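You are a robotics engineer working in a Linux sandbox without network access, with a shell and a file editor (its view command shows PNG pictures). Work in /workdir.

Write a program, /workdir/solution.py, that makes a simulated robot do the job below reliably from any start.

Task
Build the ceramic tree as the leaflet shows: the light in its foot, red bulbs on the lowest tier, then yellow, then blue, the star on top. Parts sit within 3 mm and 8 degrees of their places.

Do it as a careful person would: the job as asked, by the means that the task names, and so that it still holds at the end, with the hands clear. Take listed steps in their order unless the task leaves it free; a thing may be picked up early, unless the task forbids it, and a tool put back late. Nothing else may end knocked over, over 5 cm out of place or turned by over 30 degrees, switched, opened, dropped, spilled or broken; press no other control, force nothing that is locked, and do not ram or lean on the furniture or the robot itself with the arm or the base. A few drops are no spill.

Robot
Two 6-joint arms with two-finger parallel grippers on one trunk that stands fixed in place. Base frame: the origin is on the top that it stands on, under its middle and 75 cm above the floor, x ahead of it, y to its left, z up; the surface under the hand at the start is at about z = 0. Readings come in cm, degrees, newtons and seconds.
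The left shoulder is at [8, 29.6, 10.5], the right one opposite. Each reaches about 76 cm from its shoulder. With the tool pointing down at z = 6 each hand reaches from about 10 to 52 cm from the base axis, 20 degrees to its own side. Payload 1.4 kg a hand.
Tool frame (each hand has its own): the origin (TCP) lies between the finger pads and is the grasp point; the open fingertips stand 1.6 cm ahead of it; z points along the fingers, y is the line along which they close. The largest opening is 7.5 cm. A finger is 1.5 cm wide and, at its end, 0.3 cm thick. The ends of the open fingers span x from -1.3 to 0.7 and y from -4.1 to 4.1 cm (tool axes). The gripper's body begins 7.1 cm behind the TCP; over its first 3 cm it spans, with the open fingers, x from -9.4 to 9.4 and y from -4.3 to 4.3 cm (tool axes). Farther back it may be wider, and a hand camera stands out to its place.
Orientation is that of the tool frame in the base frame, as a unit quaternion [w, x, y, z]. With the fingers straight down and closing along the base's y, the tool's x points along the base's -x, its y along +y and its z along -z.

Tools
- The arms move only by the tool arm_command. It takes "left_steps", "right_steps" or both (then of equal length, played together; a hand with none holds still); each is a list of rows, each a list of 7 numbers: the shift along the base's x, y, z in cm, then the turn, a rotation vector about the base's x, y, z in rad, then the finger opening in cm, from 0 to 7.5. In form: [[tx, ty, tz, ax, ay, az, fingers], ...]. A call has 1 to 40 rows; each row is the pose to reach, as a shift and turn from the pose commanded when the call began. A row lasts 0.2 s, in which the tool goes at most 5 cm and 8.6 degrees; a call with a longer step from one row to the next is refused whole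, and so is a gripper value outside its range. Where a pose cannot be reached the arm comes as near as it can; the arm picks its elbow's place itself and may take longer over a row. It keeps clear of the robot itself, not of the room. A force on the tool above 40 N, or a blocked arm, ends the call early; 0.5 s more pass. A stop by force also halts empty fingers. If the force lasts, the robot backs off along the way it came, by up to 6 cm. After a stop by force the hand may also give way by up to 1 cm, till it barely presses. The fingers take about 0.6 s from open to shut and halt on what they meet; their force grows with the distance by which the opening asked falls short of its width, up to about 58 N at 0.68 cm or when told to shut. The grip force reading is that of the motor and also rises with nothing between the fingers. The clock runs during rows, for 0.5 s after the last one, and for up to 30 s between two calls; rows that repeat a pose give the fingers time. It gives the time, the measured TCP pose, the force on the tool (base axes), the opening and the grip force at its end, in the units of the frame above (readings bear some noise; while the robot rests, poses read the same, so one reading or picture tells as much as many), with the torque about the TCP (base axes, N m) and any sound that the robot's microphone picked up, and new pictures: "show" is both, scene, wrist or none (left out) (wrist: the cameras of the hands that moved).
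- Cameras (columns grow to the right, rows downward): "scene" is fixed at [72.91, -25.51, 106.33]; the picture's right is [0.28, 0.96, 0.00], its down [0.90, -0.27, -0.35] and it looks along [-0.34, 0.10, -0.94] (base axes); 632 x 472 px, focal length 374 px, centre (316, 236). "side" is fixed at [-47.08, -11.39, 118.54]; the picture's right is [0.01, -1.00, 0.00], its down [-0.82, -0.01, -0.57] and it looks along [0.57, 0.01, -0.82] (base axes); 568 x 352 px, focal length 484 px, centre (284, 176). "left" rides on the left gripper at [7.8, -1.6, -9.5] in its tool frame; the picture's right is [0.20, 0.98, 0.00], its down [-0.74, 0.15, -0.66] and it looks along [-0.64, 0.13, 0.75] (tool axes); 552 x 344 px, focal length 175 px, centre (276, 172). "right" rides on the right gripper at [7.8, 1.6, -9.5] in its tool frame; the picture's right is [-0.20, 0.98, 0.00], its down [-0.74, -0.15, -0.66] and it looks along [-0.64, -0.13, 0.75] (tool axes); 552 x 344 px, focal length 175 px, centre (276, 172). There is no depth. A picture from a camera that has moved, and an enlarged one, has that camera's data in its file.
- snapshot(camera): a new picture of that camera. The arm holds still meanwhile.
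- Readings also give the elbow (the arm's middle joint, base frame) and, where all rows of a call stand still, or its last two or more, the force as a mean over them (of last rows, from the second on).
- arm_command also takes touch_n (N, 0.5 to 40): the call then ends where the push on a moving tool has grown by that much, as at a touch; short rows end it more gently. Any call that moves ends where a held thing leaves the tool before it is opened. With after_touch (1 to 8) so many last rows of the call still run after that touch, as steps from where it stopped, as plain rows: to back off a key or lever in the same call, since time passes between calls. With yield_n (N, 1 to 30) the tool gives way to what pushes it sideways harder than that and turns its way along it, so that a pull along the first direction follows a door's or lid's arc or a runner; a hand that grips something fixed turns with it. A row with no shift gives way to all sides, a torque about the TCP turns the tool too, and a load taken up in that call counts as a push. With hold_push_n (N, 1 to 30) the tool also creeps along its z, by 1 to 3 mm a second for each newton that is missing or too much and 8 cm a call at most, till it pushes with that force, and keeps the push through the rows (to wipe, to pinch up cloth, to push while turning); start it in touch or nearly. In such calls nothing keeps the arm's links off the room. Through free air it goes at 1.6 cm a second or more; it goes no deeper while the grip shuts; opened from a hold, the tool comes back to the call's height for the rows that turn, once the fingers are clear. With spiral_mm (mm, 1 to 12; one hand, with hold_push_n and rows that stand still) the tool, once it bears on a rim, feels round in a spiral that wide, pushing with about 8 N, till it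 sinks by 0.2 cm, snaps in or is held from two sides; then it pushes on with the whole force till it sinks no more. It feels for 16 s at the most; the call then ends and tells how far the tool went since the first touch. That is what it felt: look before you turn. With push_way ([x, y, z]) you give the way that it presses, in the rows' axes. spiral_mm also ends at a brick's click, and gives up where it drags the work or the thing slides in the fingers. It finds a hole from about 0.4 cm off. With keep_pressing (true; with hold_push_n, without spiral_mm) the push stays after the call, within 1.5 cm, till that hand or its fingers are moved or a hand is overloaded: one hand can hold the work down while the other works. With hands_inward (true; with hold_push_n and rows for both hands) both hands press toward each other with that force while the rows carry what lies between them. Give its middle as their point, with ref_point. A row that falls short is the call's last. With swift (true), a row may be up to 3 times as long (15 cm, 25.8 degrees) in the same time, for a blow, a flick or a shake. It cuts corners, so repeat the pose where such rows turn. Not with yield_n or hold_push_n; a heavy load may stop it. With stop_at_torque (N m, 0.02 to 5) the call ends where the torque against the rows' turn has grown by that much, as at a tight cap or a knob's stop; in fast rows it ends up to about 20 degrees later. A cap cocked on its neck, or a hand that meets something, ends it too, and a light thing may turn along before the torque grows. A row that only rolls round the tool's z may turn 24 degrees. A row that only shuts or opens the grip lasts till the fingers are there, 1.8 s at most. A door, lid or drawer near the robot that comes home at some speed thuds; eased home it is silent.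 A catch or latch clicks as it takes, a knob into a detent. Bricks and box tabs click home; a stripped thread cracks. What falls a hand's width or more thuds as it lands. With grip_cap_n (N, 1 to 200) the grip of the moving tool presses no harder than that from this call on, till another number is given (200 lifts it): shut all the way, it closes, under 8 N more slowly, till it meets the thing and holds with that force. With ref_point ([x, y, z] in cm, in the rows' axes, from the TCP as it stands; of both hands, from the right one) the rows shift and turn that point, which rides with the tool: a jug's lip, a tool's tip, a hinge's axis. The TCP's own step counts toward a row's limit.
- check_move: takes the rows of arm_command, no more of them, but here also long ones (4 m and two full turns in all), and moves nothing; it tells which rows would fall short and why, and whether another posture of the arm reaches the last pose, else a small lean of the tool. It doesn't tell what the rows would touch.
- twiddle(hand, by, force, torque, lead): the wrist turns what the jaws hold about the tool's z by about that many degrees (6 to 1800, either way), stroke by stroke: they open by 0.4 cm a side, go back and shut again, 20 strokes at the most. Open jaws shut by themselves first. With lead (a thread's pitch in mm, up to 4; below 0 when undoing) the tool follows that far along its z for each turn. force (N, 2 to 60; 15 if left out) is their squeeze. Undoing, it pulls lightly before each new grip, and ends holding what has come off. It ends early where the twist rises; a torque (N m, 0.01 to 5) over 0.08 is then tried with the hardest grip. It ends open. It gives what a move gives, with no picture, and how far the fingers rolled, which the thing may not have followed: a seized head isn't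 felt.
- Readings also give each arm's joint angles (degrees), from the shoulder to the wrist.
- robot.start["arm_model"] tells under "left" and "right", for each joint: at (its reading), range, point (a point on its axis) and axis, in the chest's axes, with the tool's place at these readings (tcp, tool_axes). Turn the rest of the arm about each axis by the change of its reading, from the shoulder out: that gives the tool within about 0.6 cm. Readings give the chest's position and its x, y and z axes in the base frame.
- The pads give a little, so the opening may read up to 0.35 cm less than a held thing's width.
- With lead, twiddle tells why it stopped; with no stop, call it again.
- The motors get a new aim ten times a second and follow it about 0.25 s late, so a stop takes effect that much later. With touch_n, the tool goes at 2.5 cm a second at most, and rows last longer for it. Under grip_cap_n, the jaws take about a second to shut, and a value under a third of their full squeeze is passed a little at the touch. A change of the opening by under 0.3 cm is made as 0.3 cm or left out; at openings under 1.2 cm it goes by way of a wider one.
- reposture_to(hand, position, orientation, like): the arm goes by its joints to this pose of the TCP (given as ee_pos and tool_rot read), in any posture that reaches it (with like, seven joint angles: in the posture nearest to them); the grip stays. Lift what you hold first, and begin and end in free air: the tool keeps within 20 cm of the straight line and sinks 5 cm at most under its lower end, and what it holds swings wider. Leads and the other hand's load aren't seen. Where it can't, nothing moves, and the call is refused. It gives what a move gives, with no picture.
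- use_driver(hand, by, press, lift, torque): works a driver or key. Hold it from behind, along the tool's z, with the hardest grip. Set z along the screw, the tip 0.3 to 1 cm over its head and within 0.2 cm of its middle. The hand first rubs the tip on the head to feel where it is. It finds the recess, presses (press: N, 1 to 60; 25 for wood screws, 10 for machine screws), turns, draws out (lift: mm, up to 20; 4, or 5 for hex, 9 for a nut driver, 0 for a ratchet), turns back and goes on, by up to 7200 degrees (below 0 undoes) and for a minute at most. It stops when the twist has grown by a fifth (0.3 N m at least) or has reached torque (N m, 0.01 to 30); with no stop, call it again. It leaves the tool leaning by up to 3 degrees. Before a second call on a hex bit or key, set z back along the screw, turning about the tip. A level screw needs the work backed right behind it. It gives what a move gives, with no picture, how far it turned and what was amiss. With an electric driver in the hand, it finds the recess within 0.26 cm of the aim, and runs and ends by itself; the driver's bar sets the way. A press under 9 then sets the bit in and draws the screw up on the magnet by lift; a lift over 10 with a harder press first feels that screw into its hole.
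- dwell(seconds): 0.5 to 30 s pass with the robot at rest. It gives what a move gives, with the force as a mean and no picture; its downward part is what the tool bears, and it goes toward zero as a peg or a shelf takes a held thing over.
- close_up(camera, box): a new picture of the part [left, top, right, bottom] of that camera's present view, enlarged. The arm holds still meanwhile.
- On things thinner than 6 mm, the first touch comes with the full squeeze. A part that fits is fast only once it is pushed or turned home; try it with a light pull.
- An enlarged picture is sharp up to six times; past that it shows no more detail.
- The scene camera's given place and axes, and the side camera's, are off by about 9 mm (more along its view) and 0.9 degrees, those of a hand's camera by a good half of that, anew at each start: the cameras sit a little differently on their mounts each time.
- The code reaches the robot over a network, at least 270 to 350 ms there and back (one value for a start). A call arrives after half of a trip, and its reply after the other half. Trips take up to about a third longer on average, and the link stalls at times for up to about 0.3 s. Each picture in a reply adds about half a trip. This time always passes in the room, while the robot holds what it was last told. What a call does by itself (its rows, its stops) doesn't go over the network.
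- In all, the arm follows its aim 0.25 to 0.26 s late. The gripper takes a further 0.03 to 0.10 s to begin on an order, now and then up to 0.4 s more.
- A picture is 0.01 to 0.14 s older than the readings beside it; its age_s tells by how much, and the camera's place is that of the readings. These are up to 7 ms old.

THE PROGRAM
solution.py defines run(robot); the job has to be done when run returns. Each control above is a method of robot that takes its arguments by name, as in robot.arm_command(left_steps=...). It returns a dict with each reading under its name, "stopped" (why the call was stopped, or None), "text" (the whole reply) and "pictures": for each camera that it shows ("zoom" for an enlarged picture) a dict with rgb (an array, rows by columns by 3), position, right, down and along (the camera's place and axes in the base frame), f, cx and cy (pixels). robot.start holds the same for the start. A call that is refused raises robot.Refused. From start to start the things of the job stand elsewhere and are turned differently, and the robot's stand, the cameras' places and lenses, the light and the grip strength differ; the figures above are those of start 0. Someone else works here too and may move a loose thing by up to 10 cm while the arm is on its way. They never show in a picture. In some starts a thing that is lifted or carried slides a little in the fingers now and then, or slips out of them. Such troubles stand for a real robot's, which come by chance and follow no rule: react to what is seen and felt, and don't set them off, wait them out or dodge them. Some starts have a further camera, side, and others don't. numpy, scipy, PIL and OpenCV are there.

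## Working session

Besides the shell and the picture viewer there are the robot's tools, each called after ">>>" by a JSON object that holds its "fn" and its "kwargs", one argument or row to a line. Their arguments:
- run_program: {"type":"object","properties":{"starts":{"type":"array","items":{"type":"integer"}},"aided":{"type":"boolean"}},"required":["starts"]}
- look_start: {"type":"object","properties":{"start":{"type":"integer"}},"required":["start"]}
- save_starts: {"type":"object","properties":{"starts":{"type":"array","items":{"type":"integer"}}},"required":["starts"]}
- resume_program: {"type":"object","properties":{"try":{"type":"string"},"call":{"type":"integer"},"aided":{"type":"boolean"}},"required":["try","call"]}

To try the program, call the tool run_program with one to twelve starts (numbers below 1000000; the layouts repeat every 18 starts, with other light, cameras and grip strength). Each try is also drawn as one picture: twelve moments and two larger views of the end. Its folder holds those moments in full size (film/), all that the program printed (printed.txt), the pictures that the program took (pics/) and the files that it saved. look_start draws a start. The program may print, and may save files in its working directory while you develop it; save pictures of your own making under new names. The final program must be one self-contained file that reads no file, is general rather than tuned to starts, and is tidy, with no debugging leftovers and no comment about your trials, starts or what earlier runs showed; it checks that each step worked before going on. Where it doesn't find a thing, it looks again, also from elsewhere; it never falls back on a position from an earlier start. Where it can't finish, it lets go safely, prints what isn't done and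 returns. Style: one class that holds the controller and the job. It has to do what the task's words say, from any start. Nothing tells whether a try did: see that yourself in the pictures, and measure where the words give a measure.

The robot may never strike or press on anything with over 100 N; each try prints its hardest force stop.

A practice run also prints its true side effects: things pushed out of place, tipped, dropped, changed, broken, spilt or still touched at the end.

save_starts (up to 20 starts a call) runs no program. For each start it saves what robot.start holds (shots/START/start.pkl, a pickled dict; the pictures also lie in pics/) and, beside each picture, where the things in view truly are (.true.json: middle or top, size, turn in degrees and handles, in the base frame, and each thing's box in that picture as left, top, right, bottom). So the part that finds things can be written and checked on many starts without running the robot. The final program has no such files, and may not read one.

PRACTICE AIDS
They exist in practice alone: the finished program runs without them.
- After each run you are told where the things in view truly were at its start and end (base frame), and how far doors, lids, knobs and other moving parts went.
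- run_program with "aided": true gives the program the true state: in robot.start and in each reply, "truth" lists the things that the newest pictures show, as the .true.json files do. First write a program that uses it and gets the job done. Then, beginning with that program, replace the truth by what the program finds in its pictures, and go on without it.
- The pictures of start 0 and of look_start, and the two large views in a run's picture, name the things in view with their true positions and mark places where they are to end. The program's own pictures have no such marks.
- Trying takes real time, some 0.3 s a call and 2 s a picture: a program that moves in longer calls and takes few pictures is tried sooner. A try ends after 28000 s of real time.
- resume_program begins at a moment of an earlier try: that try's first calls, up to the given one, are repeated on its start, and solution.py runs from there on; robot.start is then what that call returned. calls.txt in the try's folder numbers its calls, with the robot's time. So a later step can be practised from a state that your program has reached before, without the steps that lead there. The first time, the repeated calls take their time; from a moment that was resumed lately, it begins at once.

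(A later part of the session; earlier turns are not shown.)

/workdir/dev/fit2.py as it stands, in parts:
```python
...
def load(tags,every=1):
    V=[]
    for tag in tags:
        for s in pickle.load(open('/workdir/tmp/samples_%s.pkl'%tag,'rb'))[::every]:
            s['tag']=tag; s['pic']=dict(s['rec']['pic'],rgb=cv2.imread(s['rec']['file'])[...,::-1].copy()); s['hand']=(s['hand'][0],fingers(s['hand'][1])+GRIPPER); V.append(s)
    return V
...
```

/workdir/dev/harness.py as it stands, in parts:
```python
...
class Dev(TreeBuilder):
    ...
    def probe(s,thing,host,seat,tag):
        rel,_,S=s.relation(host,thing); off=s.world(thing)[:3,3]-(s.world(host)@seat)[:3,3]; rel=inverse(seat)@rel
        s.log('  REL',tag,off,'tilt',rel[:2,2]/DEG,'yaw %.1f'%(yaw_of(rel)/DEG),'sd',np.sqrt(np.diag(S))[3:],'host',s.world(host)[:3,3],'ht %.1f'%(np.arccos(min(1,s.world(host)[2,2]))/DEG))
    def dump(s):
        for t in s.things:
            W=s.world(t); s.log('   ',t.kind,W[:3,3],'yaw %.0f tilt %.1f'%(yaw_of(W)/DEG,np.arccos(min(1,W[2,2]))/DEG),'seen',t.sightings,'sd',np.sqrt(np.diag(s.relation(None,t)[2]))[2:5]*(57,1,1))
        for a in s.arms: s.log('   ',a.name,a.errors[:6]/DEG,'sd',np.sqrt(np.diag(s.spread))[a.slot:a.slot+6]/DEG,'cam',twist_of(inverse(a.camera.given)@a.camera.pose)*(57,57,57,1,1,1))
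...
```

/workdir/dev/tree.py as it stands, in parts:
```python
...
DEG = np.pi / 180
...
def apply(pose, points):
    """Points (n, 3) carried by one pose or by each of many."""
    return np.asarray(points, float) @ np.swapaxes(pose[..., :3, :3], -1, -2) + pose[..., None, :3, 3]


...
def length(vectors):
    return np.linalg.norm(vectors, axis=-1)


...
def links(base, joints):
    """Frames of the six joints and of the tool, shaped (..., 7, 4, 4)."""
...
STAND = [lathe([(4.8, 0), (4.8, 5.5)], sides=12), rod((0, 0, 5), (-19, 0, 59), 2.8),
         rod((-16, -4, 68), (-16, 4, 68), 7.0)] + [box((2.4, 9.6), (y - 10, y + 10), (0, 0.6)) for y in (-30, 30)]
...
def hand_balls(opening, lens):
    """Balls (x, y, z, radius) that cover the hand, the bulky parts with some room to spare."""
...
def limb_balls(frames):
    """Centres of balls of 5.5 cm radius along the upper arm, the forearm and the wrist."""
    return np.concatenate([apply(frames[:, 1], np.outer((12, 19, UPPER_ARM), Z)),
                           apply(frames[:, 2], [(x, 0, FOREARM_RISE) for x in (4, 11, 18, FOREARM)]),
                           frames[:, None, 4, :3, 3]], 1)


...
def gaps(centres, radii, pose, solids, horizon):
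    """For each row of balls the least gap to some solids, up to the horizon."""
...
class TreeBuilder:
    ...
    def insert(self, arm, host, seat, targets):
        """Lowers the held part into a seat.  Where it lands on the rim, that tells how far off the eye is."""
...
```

>>> {"fn": "run_program", "kwargs": {
  "starts": [11]
}}

```text
start 11: the program ran to its end; ended at 175 s after 422 calls; force stops 0; side effects: none; picture: runs/016_start11/film.png
truly, at the start (base frame, cm): tree foot middle [39.4, -21.0, 2.8], turned -44.0 degrees; battery light middle [50.9, -18.3, 1.3], turned 126.0 degrees; large tree tier middle [57.3, -49.7, 3.0], turned -55.0 degrees; red peg bulb middle [22.3, -20.3, 1.9], turned -162.0 degrees; red peg bulb middle [44.3, -11.3, 1.9], turned 123.0 degrees; red peg bulb middle [30.6, -27.5, 1.9], turned 172.0 degrees; medium tree tier middle [58.0, -27.4, 2.8], turned -44.0 degrees; yellow peg bulb middle [32.0, 7.7, 1.9], turned 66.0 degrees; yellow peg bulb middle [23.6, 15.8, 1.9], turned -140.0 degrees; yellow peg bulb middle [26.4, 1.8, 1.9], turned 21.0 degrees; small tree tier middle [12.9, 6.8, 2.6], turned -70.0 degrees; blue peg bulb middle [1.5, -8.4, 1.9], turned -85.0 degrees; blue peg bulb middle [28.2, 18.4, 1.9], turned -45.0 degrees; blue peg bulb middle [21.9, -29.1, 1.9], turned 56.0 degrees; blue peg bulb middle [32.7, 13.3, 1.9], turned 0.0 degrees; tree tip middle [35.8, 2.9, 2.6], turned 43.0 degrees
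truly, at the end (base frame, cm): tree foot middle [39.4, -21.0, 2.8], turned -44.0 degrees; battery light middle [50.9, -18.3, 1.3], turned 126.0 degrees; large tree tier middle [57.3, -49.7, 3.0], turned -55.0 degrees; red peg bulb middle [22.3, -20.3, 1.9], turned -162.0 degrees; red peg bulb middle [44.3, -11.3, 1.9], turned 123.0 degrees; red peg bulb middle [30.6, -27.5, 1.9], turned 172.0 degrees; medium tree tier middle [58.0, -27.4, 2.8], turned -44.0 degrees; yellow peg bulb middle [32.0, 7.7, 1.9], turned 66.0 degrees; yellow peg bulb middle [23.6, 15.8, 1.9], turned -140.0 degrees; yellow peg bulb middle [47.8, -41.6, 1.9], turned 105.0 degrees; yellow peg bulb middle [26.4, 1.8, 1.9], turned 21.0 degrees; small tree tier middle [12.9, 6.8, 2.6], turned -70.0 degrees; blue peg bulb middle [1.5, -8.4, 1.9], turned -85.0 degrees; blue peg bulb middle [28.2, 18.4, 1.9], turned -45.0 degrees; blue peg bulb middle [32.7, 13.3, 1.9], turned 0.0 degrees; tree tip middle [35.8, 2.9, 2.6], turned 43.0 degrees
```

```bash
cd /workdir; python3 - <<'E'
import pickle,collections,re
P=pickle.load(open('runs/016_start11/probe.pkl','rb'))
c=collections.Counter(re.sub(r'[\d.]+','#',p[2])[:90] for p in P)
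for k,v in c.most_common(8): print(v,repr(k))
bad=[p for p in P if 'body' in p[2]]; print(len(bad))
for p in bad[:3]: print(p[2][:900],p[3])
E
```

```text
258 'every row is in reach'
33 'right hand would fall short: row #, #, #, #, #, #, #, #, #, #, #, #, #, #, #, #, #, #, #, '
32 "right hand would fall short: row # (row #: the arm would meet the robot's body; short by #"
16 'right hand would fall short: row # (row #: joint # at its end (# is at the shoulder); shor'
10 "left hand would fall short: row # (row #: the arm would meet the robot's body; short by # "
8 "right hand would fall short: row #, #, # (row #: the arm would meet the robot's body; shor"
6 "right hand would fall short: row #, # (row #: the arm would meet the robot's body; short b"
6 'left hand would fall short: row #, #, #, #, #, #, #, #, #, #, #, #, #, #, #, #, #, #, #, #'
95
right hand would fall short: row 26 (row 26: the arm would meet the robot's body; short by 0.5 cm and 1.0 degrees; no clear posture reaches the last pose from here) {'stopped': None, 'right hand would fall short': "row 26 (row 26: the arm would meet the robot's body; short by 0.5 cm and 1.0 degrees; no clear posture reaches the last pose from here)"}
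right hand would fall short: row 26 (row 26: the arm would meet the robot's body; short by 0.7 cm and 1.0 degrees; no clear posture reaches the last pose from here) {'stopped': None, 'right hand would fall short': "row 26 (row 26: the arm would meet the robot's body; short by 0.7 cm and 1.0 degrees; no clear posture reaches the last pose from here)"}
right hand would fall short: row 5, 26 (row 5: the arm would meet the robot's body; short by 0.5 cm and 256.0 degrees; no clear posture reaches the last pose from here; it does with the tool turned by [15.0, -1.0, -2.0] degrees about the base axes) {'stopped': None, 'right hand would fall short': "row 5, 26 (row 5: the arm would meet the robot's body; short by 0.5 cm and 256.0 degrees; no clear posture reaches the last pose from here; it does with the tool turned by [15.0, -1.0, -2.0] degrees about the base axes)"}
```

```bash
cd /workdir; export OMP_NUM_THREADS=1; cat > dev/mast.py <<'E'
import sys; sys.path.insert(0,'/workdir/dev')
from tree import *
import pickle,re
from scipy.optimize import minimize
np.set_printoptions(precision=2,suppress=True,linewidth=200)
P=pickle.load(open('/workdir/runs/016_start11/probe.pkl','rb'))
J=[];Y=[];A=[]
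for name,path,text,_ in P:
    if 'every row' in text: J.append(path[-1]);Y.append(0);A.append(name)
    elif "meet the robot's body" in text:
        rows=[int(x) for x in re.findall(r'\d+',text.split('(')[0])]
        if rows[-1]==26: J.append(path[-1]);Y.append(1);A.append(name)
        k=min(rows)
        if k>4 and rows==list(range(k,27)): J+= [path[k-1],path[k-3]];Y+=[1,0];A+=[name]*2
J=np.array(J);Y=np.array(Y); print(len(Y),Y.sum())
F=np.array([links(np.array([6,30. if a=='left' else -30.,0]),j) for a,j in zip(A,J)])
H=[hand_balls(4.,np.array([7.8,-1.6 if a=='left' else 1.6,-9.5])) for a in A]
C=np.array([apply(f[6],h[:,:3]) for f,h in zip(F,H)]); R=H[0][:,3]
C=np.concatenate([C,limb_balls(F)],1); R=np.r_[R,np.full(8,5.5)]
g0=gaps(C,R,np.eye(4),STAND,20)
for lo in range(0,14,1):
    m=(g0>=lo)&(g0<lo+1); print(lo,m.sum(),Y[m].sum(),end=' | ')
print()
def gap(p):
    x0,z1,hx,hy,r=p
    d=np.maximum(abs(C-[x0,0,0])-[hx,hy,z1],0); return (length(d)-R-r).min(1)
def loss(p): g=gap(p); return np.log1p(np.exp(np.where(Y,g,-g)/.5)).sum()
for p0 in([0,20,2,2,5],[0,40,1,1,6],[0,12,5,5,3],[-5,30,8,6,1]):
    r=minimize(loss,p0,method='Nelder-Mead',options=dict(maxiter=1500)); g=gap(r.x); print(r.x,r.fun,'wrong',((g<0)!=Y).sum(),'worst',np.sort(g[Y==1])[-6:],np.sort(g[Y==0])[:6])
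pickle.dump((J,Y,A,F,C,R),open('/workdir/tmp/mast.pkl','wb'))
E
python3 dev/mast.py
```

```text
434 123
0 50 34 | 1 86 43 | 2 78 17 | 3 73 18 | 4 34 4 | 5 20 1 | 6 21 1 | 7 15 0 | 8 9 0 | 9 13 0 | 10 8 2 | 11 8 0 | 12 9 0 | 13 3 0 | 
[-0.06 29.29 11.83 18.33 -5.72] 242.43293762359338 wrong 123 worst [1.2  1.29 1.29 3.62 3.62 3.62] [0.22 0.22 0.22 0.22 0.22 0.22]
[-0.08 37.16 10.93 23.45 -5.88] 248.97079291269523 wrong 123 worst [0.38 0.38 0.43 0.43 0.53 3.78] [0.38 0.38 0.38 0.38 0.38 0.38]
[ 0.01 11.93  9.29 18.26 -2.02] 295.2083761683529 wrong 145 worst [2.46 2.55 2.55 4.18 5.46 5.46] [-1.99 -1.52 -1.27 -1.2  -1.15 -1.11]
[-2.38 11.93 11.7  17.14 -2.01] 297.17646162904856 wrong 144 worst [2.45 2.54 2.54 4.17 5.42 5.42] [-2.   -1.53 -1.3  -1.21 -1.16 -1.12]
```

```bash
cd /workdir; export OMP_NUM_THREADS=1; cat > dev/mast2.py <<'E'
import sys; sys.path.insert(0,'/workdir/dev')
from tree import *
import pickle
from scipy.optimize import minimize
np.set_printoptions(precision=1,suppress=True,linewidth=200)
J,Y,A,F,C,R=pickle.load(open('/workdir/tmp/mast.pkl','rb'))
g0=gaps(C,R,np.eye(4),STAND,20)
for i in np.flatnonzero((Y==1)&(g0>3.3)): print(A[i][0],'%.1f'%g0[i],J[i]/DEG,F[i,6,:3,3],F[i,4,:3,3])
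ok=g0<6
# vertical cylinder or box, separate paddings for fingers / body / camera / wrist
grp=np.r_[[0]*30,[1]*9,[2]*3,[3]*2,[4]*8]
def gap(p):
    x0,z1,hx,hy=p[:4]; d=np.maximum(abs(C-[x0,0,0])-[abs(hx),abs(hy),z1],0); return (length(d)-R-np.array(p[4:])[grp]).min(1)
def loss(p): g=gap(p)[ok]; return np.log1p(np.exp(np.clip(np.where(Y[ok],g,-g)/.5,-50,50))).sum()
for p0 in([0,20,1,1,5,5,5,5,3],[0,8,2,2,5,5,5,5,3],[-3,30,4,3,2,2,2,2,2]):
    r=minimize(loss,p0,method='Powell',options=dict(maxiter=30)); g=gap(r.x)[ok]; print(r.x,r.fun,'wrong',((g<0)!=Y[ok]).sum(),'worst',np.sort(g[Y[ok]==1])[-6:],np.sort(g[Y[ok]==0])[:6])
E
python3 dev/mast2.py
```

```text
r 3.6 [ 91.6  30.1  82.8  37.3  -6.2 -10.7] [ 3.7 18.3  6.3] [ 4.8 13.8 22.9]
r 4.2 [ 90.1  29.8  82.8  37.3  -6.2 -10.7] [ 4.9 18.4  6.6] [ 5.9 13.7 23.2]
r 4.3 [ 79.9  18.9 109.4   3.  -17.6 -16. ] [10.7 18.4  6.2] [12.8  8.5 20.1]
r 7.0 [ 67.3 -35.5 142.6  73.  -18.7  89.9] [  1.8 -15.4   8.8] [ 10.6 -19.1  23.1]
r 3.8 [107.1 -10.3 134.2  68.8  11.7 -41.9] [  8.2 -16.    6. ] [  0.3 -11.5  20.6]
r 4.7 [ 94.  -13.3 134.2  68.8  11.7 -41.9] [ 11.3 -16.7   6.6] [  4.7 -11.3  21.5]
r 4.7 [86.8 26.7 89.9 26.9 21.7 28. ] [12.9 19.1  7.1] [ 8.4 12.8 22.5]
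r 10.7 [ 64.8  11.3  94.5  61.8 -37.9 -70.4] [15.   5.4 12.6] [20.5  0.7 28.2]
r 10.7 [ 64.8  11.3  94.5  61.8 -37.9 -70.4] [15.   5.4 12.6] [20.5  0.7 28.2]
r 4.0 [ 63.  -44.1 156.5  24.9  18.2  22.4] [ 19.  -12.3   5.5] [ 12.2 -17.9  20.3]
r 4.0 [124.4 -29.4 151.2  49.5  42.6  77.3] [  3.9 -12.6   3.3] [ -2.  -18.3  18.4]
r 4.0 [124.4 -29.4 151.2  49.5  42.6  77.3] [  3.9 -12.6   3.3] [ -2.  -18.3  18.4]
r 3.6 [92.7 31.  85.5 41.6 37.6 57.9] [11.  16.9  5.5] [ 4.  12.9 20.7]
l 3.5 [-95.   33.9  83.9  38.7  29.1  48.1] [ -3.4 -17.2   3.6] [  2.1 -14.   19.5]
l 4.0 [-81.9  30.9  83.9  38.7  29.1  48.1] [  7.6 -18.4   6. ] [ 12.1 -13.2  21.7]
l 3.4 [-31.8 -23.3 141.5  66.5   6.1 -51.8] [12.9 19.6  5.2] [19.1 21.9 21.1]
l 5.1 [-82.3  31.1  80.5  35.9   4.1   7.3] [ 12.  -19.5   7.1] [ 12.  -14.2  23.4]
l 3.6 [-84.4  -6.7 131.2  67.6  -7.   21. ] [10.9 16.9  5.5] [ 8.1  9.2 20.5]
[-3.8 24.6  1.7 -0.   5.6 -7.4  0.8  0.7  5. ] 528.9379548393281 wrong 106 worst [ 7.   7.9  7.9 10.3 12.4 15.5] [-3.9 -3.4 -3.3 -3.  -2.9 -2.8]
[-3.2  7.   3.1  4.8  3.9  5.5 -3.   3.   1.3] 499.22457091458693 wrong 112 worst [ 6.2  6.2  6.5  7.   8.6 10.9] [-4.7 -3.4 -3.4 -3.3 -3.1 -3. ]
[-5.2 25.7  4.6  1.7  3.8 -6.3  2.3 -0.7  2.7] 527.2831341034773 wrong 110 worst [ 6.8  7.4  7.4  9.8 12.4 14.6] [-3.4 -3.3 -3.3 -3.1 -2.8 -2.7]
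```

```bash
cd /workdir; export OMP_NUM_THREADS=1; cat > dev/mast2.py <<'E'
import sys; sys.path.insert(0,'/workdir/dev')
from tree import *
import pickle
from scipy.optimize import minimize
np.set_printoptions(precision=1,suppress=True,linewidth=200)
J,Y,A,F,C,R=pickle.load(open('/workdir/tmp/mast.pkl','rb'))
sg=np.array([1 if a=='right' else -1 for a in A]); C=C.copy(); C[...,1]*=sg[:,None]
grp=np.r_[[0]*30,[1]*9,[2]*3,[3]*2,[4]*8]
def seg(a,b):
    a=np.asarray(a,float)*np.ones((len(C),1)); b=np.asarray(b,float)*np.ones((len(C),1)); d=(b-a)[:,None]; t=np.clip(((C-a[:,None])*d).sum(-1)/(d*d).sum(-1),0,1); return length(C-a[:,None]-t[...,None]*d)-R
m=lambda p:p*np.c_[np.ones(len(C)),sg,np.ones(len(C))]
ob={'mastbase':seg((0,0,0),(0,0,6)),'mastrod':seg((0,0,5),(-19,0,59)),'vert':seg((0,0,0),(0,0,60)),'own':seg((6,-30,0),(6,-30,11)),'other':seg((6,30,0),(6,30,11)),'upper':seg(m(F[:,1,:3,3]),m(F[:,2,:3,3]))}
names=[];G=[]
for k,d in ob.items():
    for g,n in enumerate(('fing','body','wrist','cam','limb')):
        if g==4 and k in('own','upper'): continue
        names.append(k+'-'+n); G.append(d[:,grp==g].min(1))
G=np.array(G).T; left=Y==1
# greedy rules: threshold just under the smallest (2nd smallest) value of a free pose
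for it in range(9):
    th=np.sort(G[Y==0],0)[2]; n=((G<th)&left[:,None]).sum(0); k=n.argmax(); print(names[k],'%.1f'%th[k],n[k],np.sort(G[Y==0,k])[:6]); left&=~(G[:,k]<th[k])
print(left.sum())
for i in np.flatnonzero(left)[:25]: print(A[i][0],J[i]/DEG,F[i,6,:3,3],F[i,6,:3,2],G[i,[names.index(x) for x in('mastbase-fing','mastbase-body','mastbase-cam','mastrod-cam','mastrod-limb','own-body','own-cam','upper-cam')]])
E
python3 dev/mast2.py
```

```text
mastbase-fing 5.9 32 [5.4 5.7 5.9 5.9 6.  6.1]
other-fing 9.8 16 [ 9.5  9.8  9.8  9.9 10.  10. ]
mastbase-limb 10.6 8 [10.4 10.4 10.6 10.8 11.4 11.5]
vert-wrist 1.6 8 [0.1 1.  1.6 1.7 1.7 1.9]
own-body 9.1 4 [7.1 9.  9.1 9.3 9.5 9.6]
mastrod-fing 4.5 3 [3.8 4.4 4.5 4.6 4.7 5.3]
mastrod-body 3.2 3 [2.8 2.8 3.2 3.2 3.3 3.7]
mastrod-limb 3.9 3 [2.7 3.3 3.9 3.9 4.1 4.9]
mastrod-cam 3.2 2 [3.  3.2 3.2 3.2 3.4 3.4]
44
r [ 87.8  -7.6 130.3  57.   -6.3 -86.8] [ 9.4 -7.9  4.1] [-0.1  0.  -1. ] [ 6.4  5.5 17.1 17.2  8.6 17.1 20.9 19.1]
r [ 89.3 -16.6 132.6  57.3 -35.5 -78.6] [ 0.1 -9.   7. ] [-0.6  0.1 -0.8] [ 6.5  8.3 14.5 14.3 10.  15.6 16.3 14.4]
r [ 81.2 -34.4 155.8  26.1 -12.7 -19. ] [ 6.9 -9.4  2.2] [-0.1  0.6 -0.8] [ 8.8  8.5 18.7 18.9 13.9 14.5  6.4  5.9]
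r [103.2  -4.5 116.9  83.    4.1 -13.2] [  4.8 -15.5  11.1] [ 0.1 -0.2 -1. ] [11.8  9.6 22.  17.7  5.4 15.4 13.   6. ]
r [ 79.9  18.9 109.4   3.  -17.6 -16. ] [10.7 18.4  6.2] [-0.2  0.8 -0.6] [15.6 14.1 11.2 11.3 12.6 40.7 33.9 31.5]
r [107.2 -22.6 126.7  60.   11.1  34.1] [  0.8 -10.5  10.4] [ 0.1  0.3 -0.9] [ 9.6 12.3 19.8 15.5  8.6 16.2 13.2 11.7]
r [107.2 -22.6 126.7  60.   11.1  34.1] [  0.8 -10.5  10.4] [ 0.1  0.3 -0.9] [ 9.6 12.3 19.8 15.5  8.6 16.2 13.2 11.7]
r [121.   -9.2 133.9  50.4  -0.5  -6. ] [ -3.5 -13.5   3.2] [-0.1  0.1 -1. ] [ 7.9  7.2 17.6 16.2  5.7 16.9  7.9  6. ]
r [100.5  -2.3 125.8  70.5  -5.9  22.5] [ -0.1 -15.9   6.3] [-0.1 -0.3 -1. ] [ 8.9  5.7 18.6 15.3  4.8 14.  12.5  9.3]
r [100.5  -2.3 125.8  70.5  -5.9  22.5] [ -0.1 -15.9   6.3] [-0.1 -0.3 -1. ] [ 8.9  5.7 18.6 15.3  4.8 14.  12.5  9.3]
r [83.7 46.9 59.9 72.6 13.  90.2] [10.6 16.5  2.6] [ 0.2 -0.  -1. ] [15.2 14.6 17.6 17.2 12.5 41.4 46.2 29.9]
r [ 78.    6.9 124.3  56.8  -6.9  39.2] [ 5.7 -8.6  2.2] [-0.1 -0.1 -1. ] [ 5.9  5.7 10.5  9.3 10.1 18.3 17.8 15.6]
r [112.4  -6.1 125.   74.7  12.5 -42.1] [  6.3 -13.7   8.6] [ 0.3 -0.1 -0.9] [ 8.9  7.6 19.3 16.5  4.4 13.4 14.5 10.7]
r [ 61.  -22.4 145.4  59.4 -21.1 -96.5] [ 11.7 -15.7   2.1] [-0.3  0.1 -0.9] [14.6 12.8 25.3 25.5 18.5 10.2 14.5 12.6]
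r [107.1 -10.3 134.2  68.8  11.7 -41.9] [  8.2 -16.    6. ] [ 0.3 -0.1 -1. ] [10.3  7.6 20.3 19.1  6.9 10.6 11.5  9. ]
r [ 94.  -13.3 134.2  68.8  11.7 -41.9] [ 11.3 -16.7   6.6] [ 0.2 -0.2 -1. ] [13.   9.5 22.7 21.9  9.5 10.6 11.4  9. ]
r [122.  -10.5 132.9  55.7  -2.3 -50.8] [ -1.8 -12.3   4.2] [-0.1  0.  -1. ] [ 8.5  8.5 14.5 13.   6.4 14.7 13.1 11.6]
r [ 74.9  44.8  64.8  68.2 -18.4  93.7] [ 9.1 17.7  4.9] [-0.3  0.1 -0.9] [16.1 16.  21.  20.2 15.8 40.8 46.9 29.6]
r [120.3  -5.4 117.4  85.7  -0.9   2.8] [ -1.  -19.1  11.6] [ 0.1 -0.3 -1. ] [13.7 11.5 24.3 18.7  4.  15.2 13.2  5.8]
r [107.2  -8.4 117.4  85.7  -0.9   2.8] [  1.7 -17.8  12.2] [ 0.1 -0.2 -1. ] [13.9 11.6 24.1 18.7  6.3 15.1 13.1  5.8]
r [105.   -8.5 116.9  72.3  34.4  91.3] [ 5.6 -6.3 10.9] [ 0.5  0.1 -0.8] [ 7.5  9.8 11.3  5.9  5.1 18.8 23.3 21.2]
r [105.   -8.5 116.9  72.3  34.4  91.3] [ 5.6 -6.3 10.9] [ 0.5  0.1 -0.8] [ 7.5  9.8 11.3  5.9  5.1 18.8 23.3 21.2]
r [ 64.8  11.3  94.5  61.8 -37.9 -70.4] [15.   5.4 12.6] [-0.5  0.4 -0.8] [14.8 18.1 23.3 23.3 21.5 30.8 29.5 25.8]
r [ 64.8  11.3  94.5  61.8 -37.9 -70.4] [15.   5.4 12.6] [-0.5  0.4 -0.8] [14.8 18.1 23.3 23.3 21.5 30.8 29.5 25.8]
r [ 87.8 -38.5 156.5  24.9  18.2  22.4] [10.4 -9.1  3.6] [ 0.3  0.6 -0.8] [10.2 10.3 16.2 16.3 13.4 14.5  9.3  8.5]
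```

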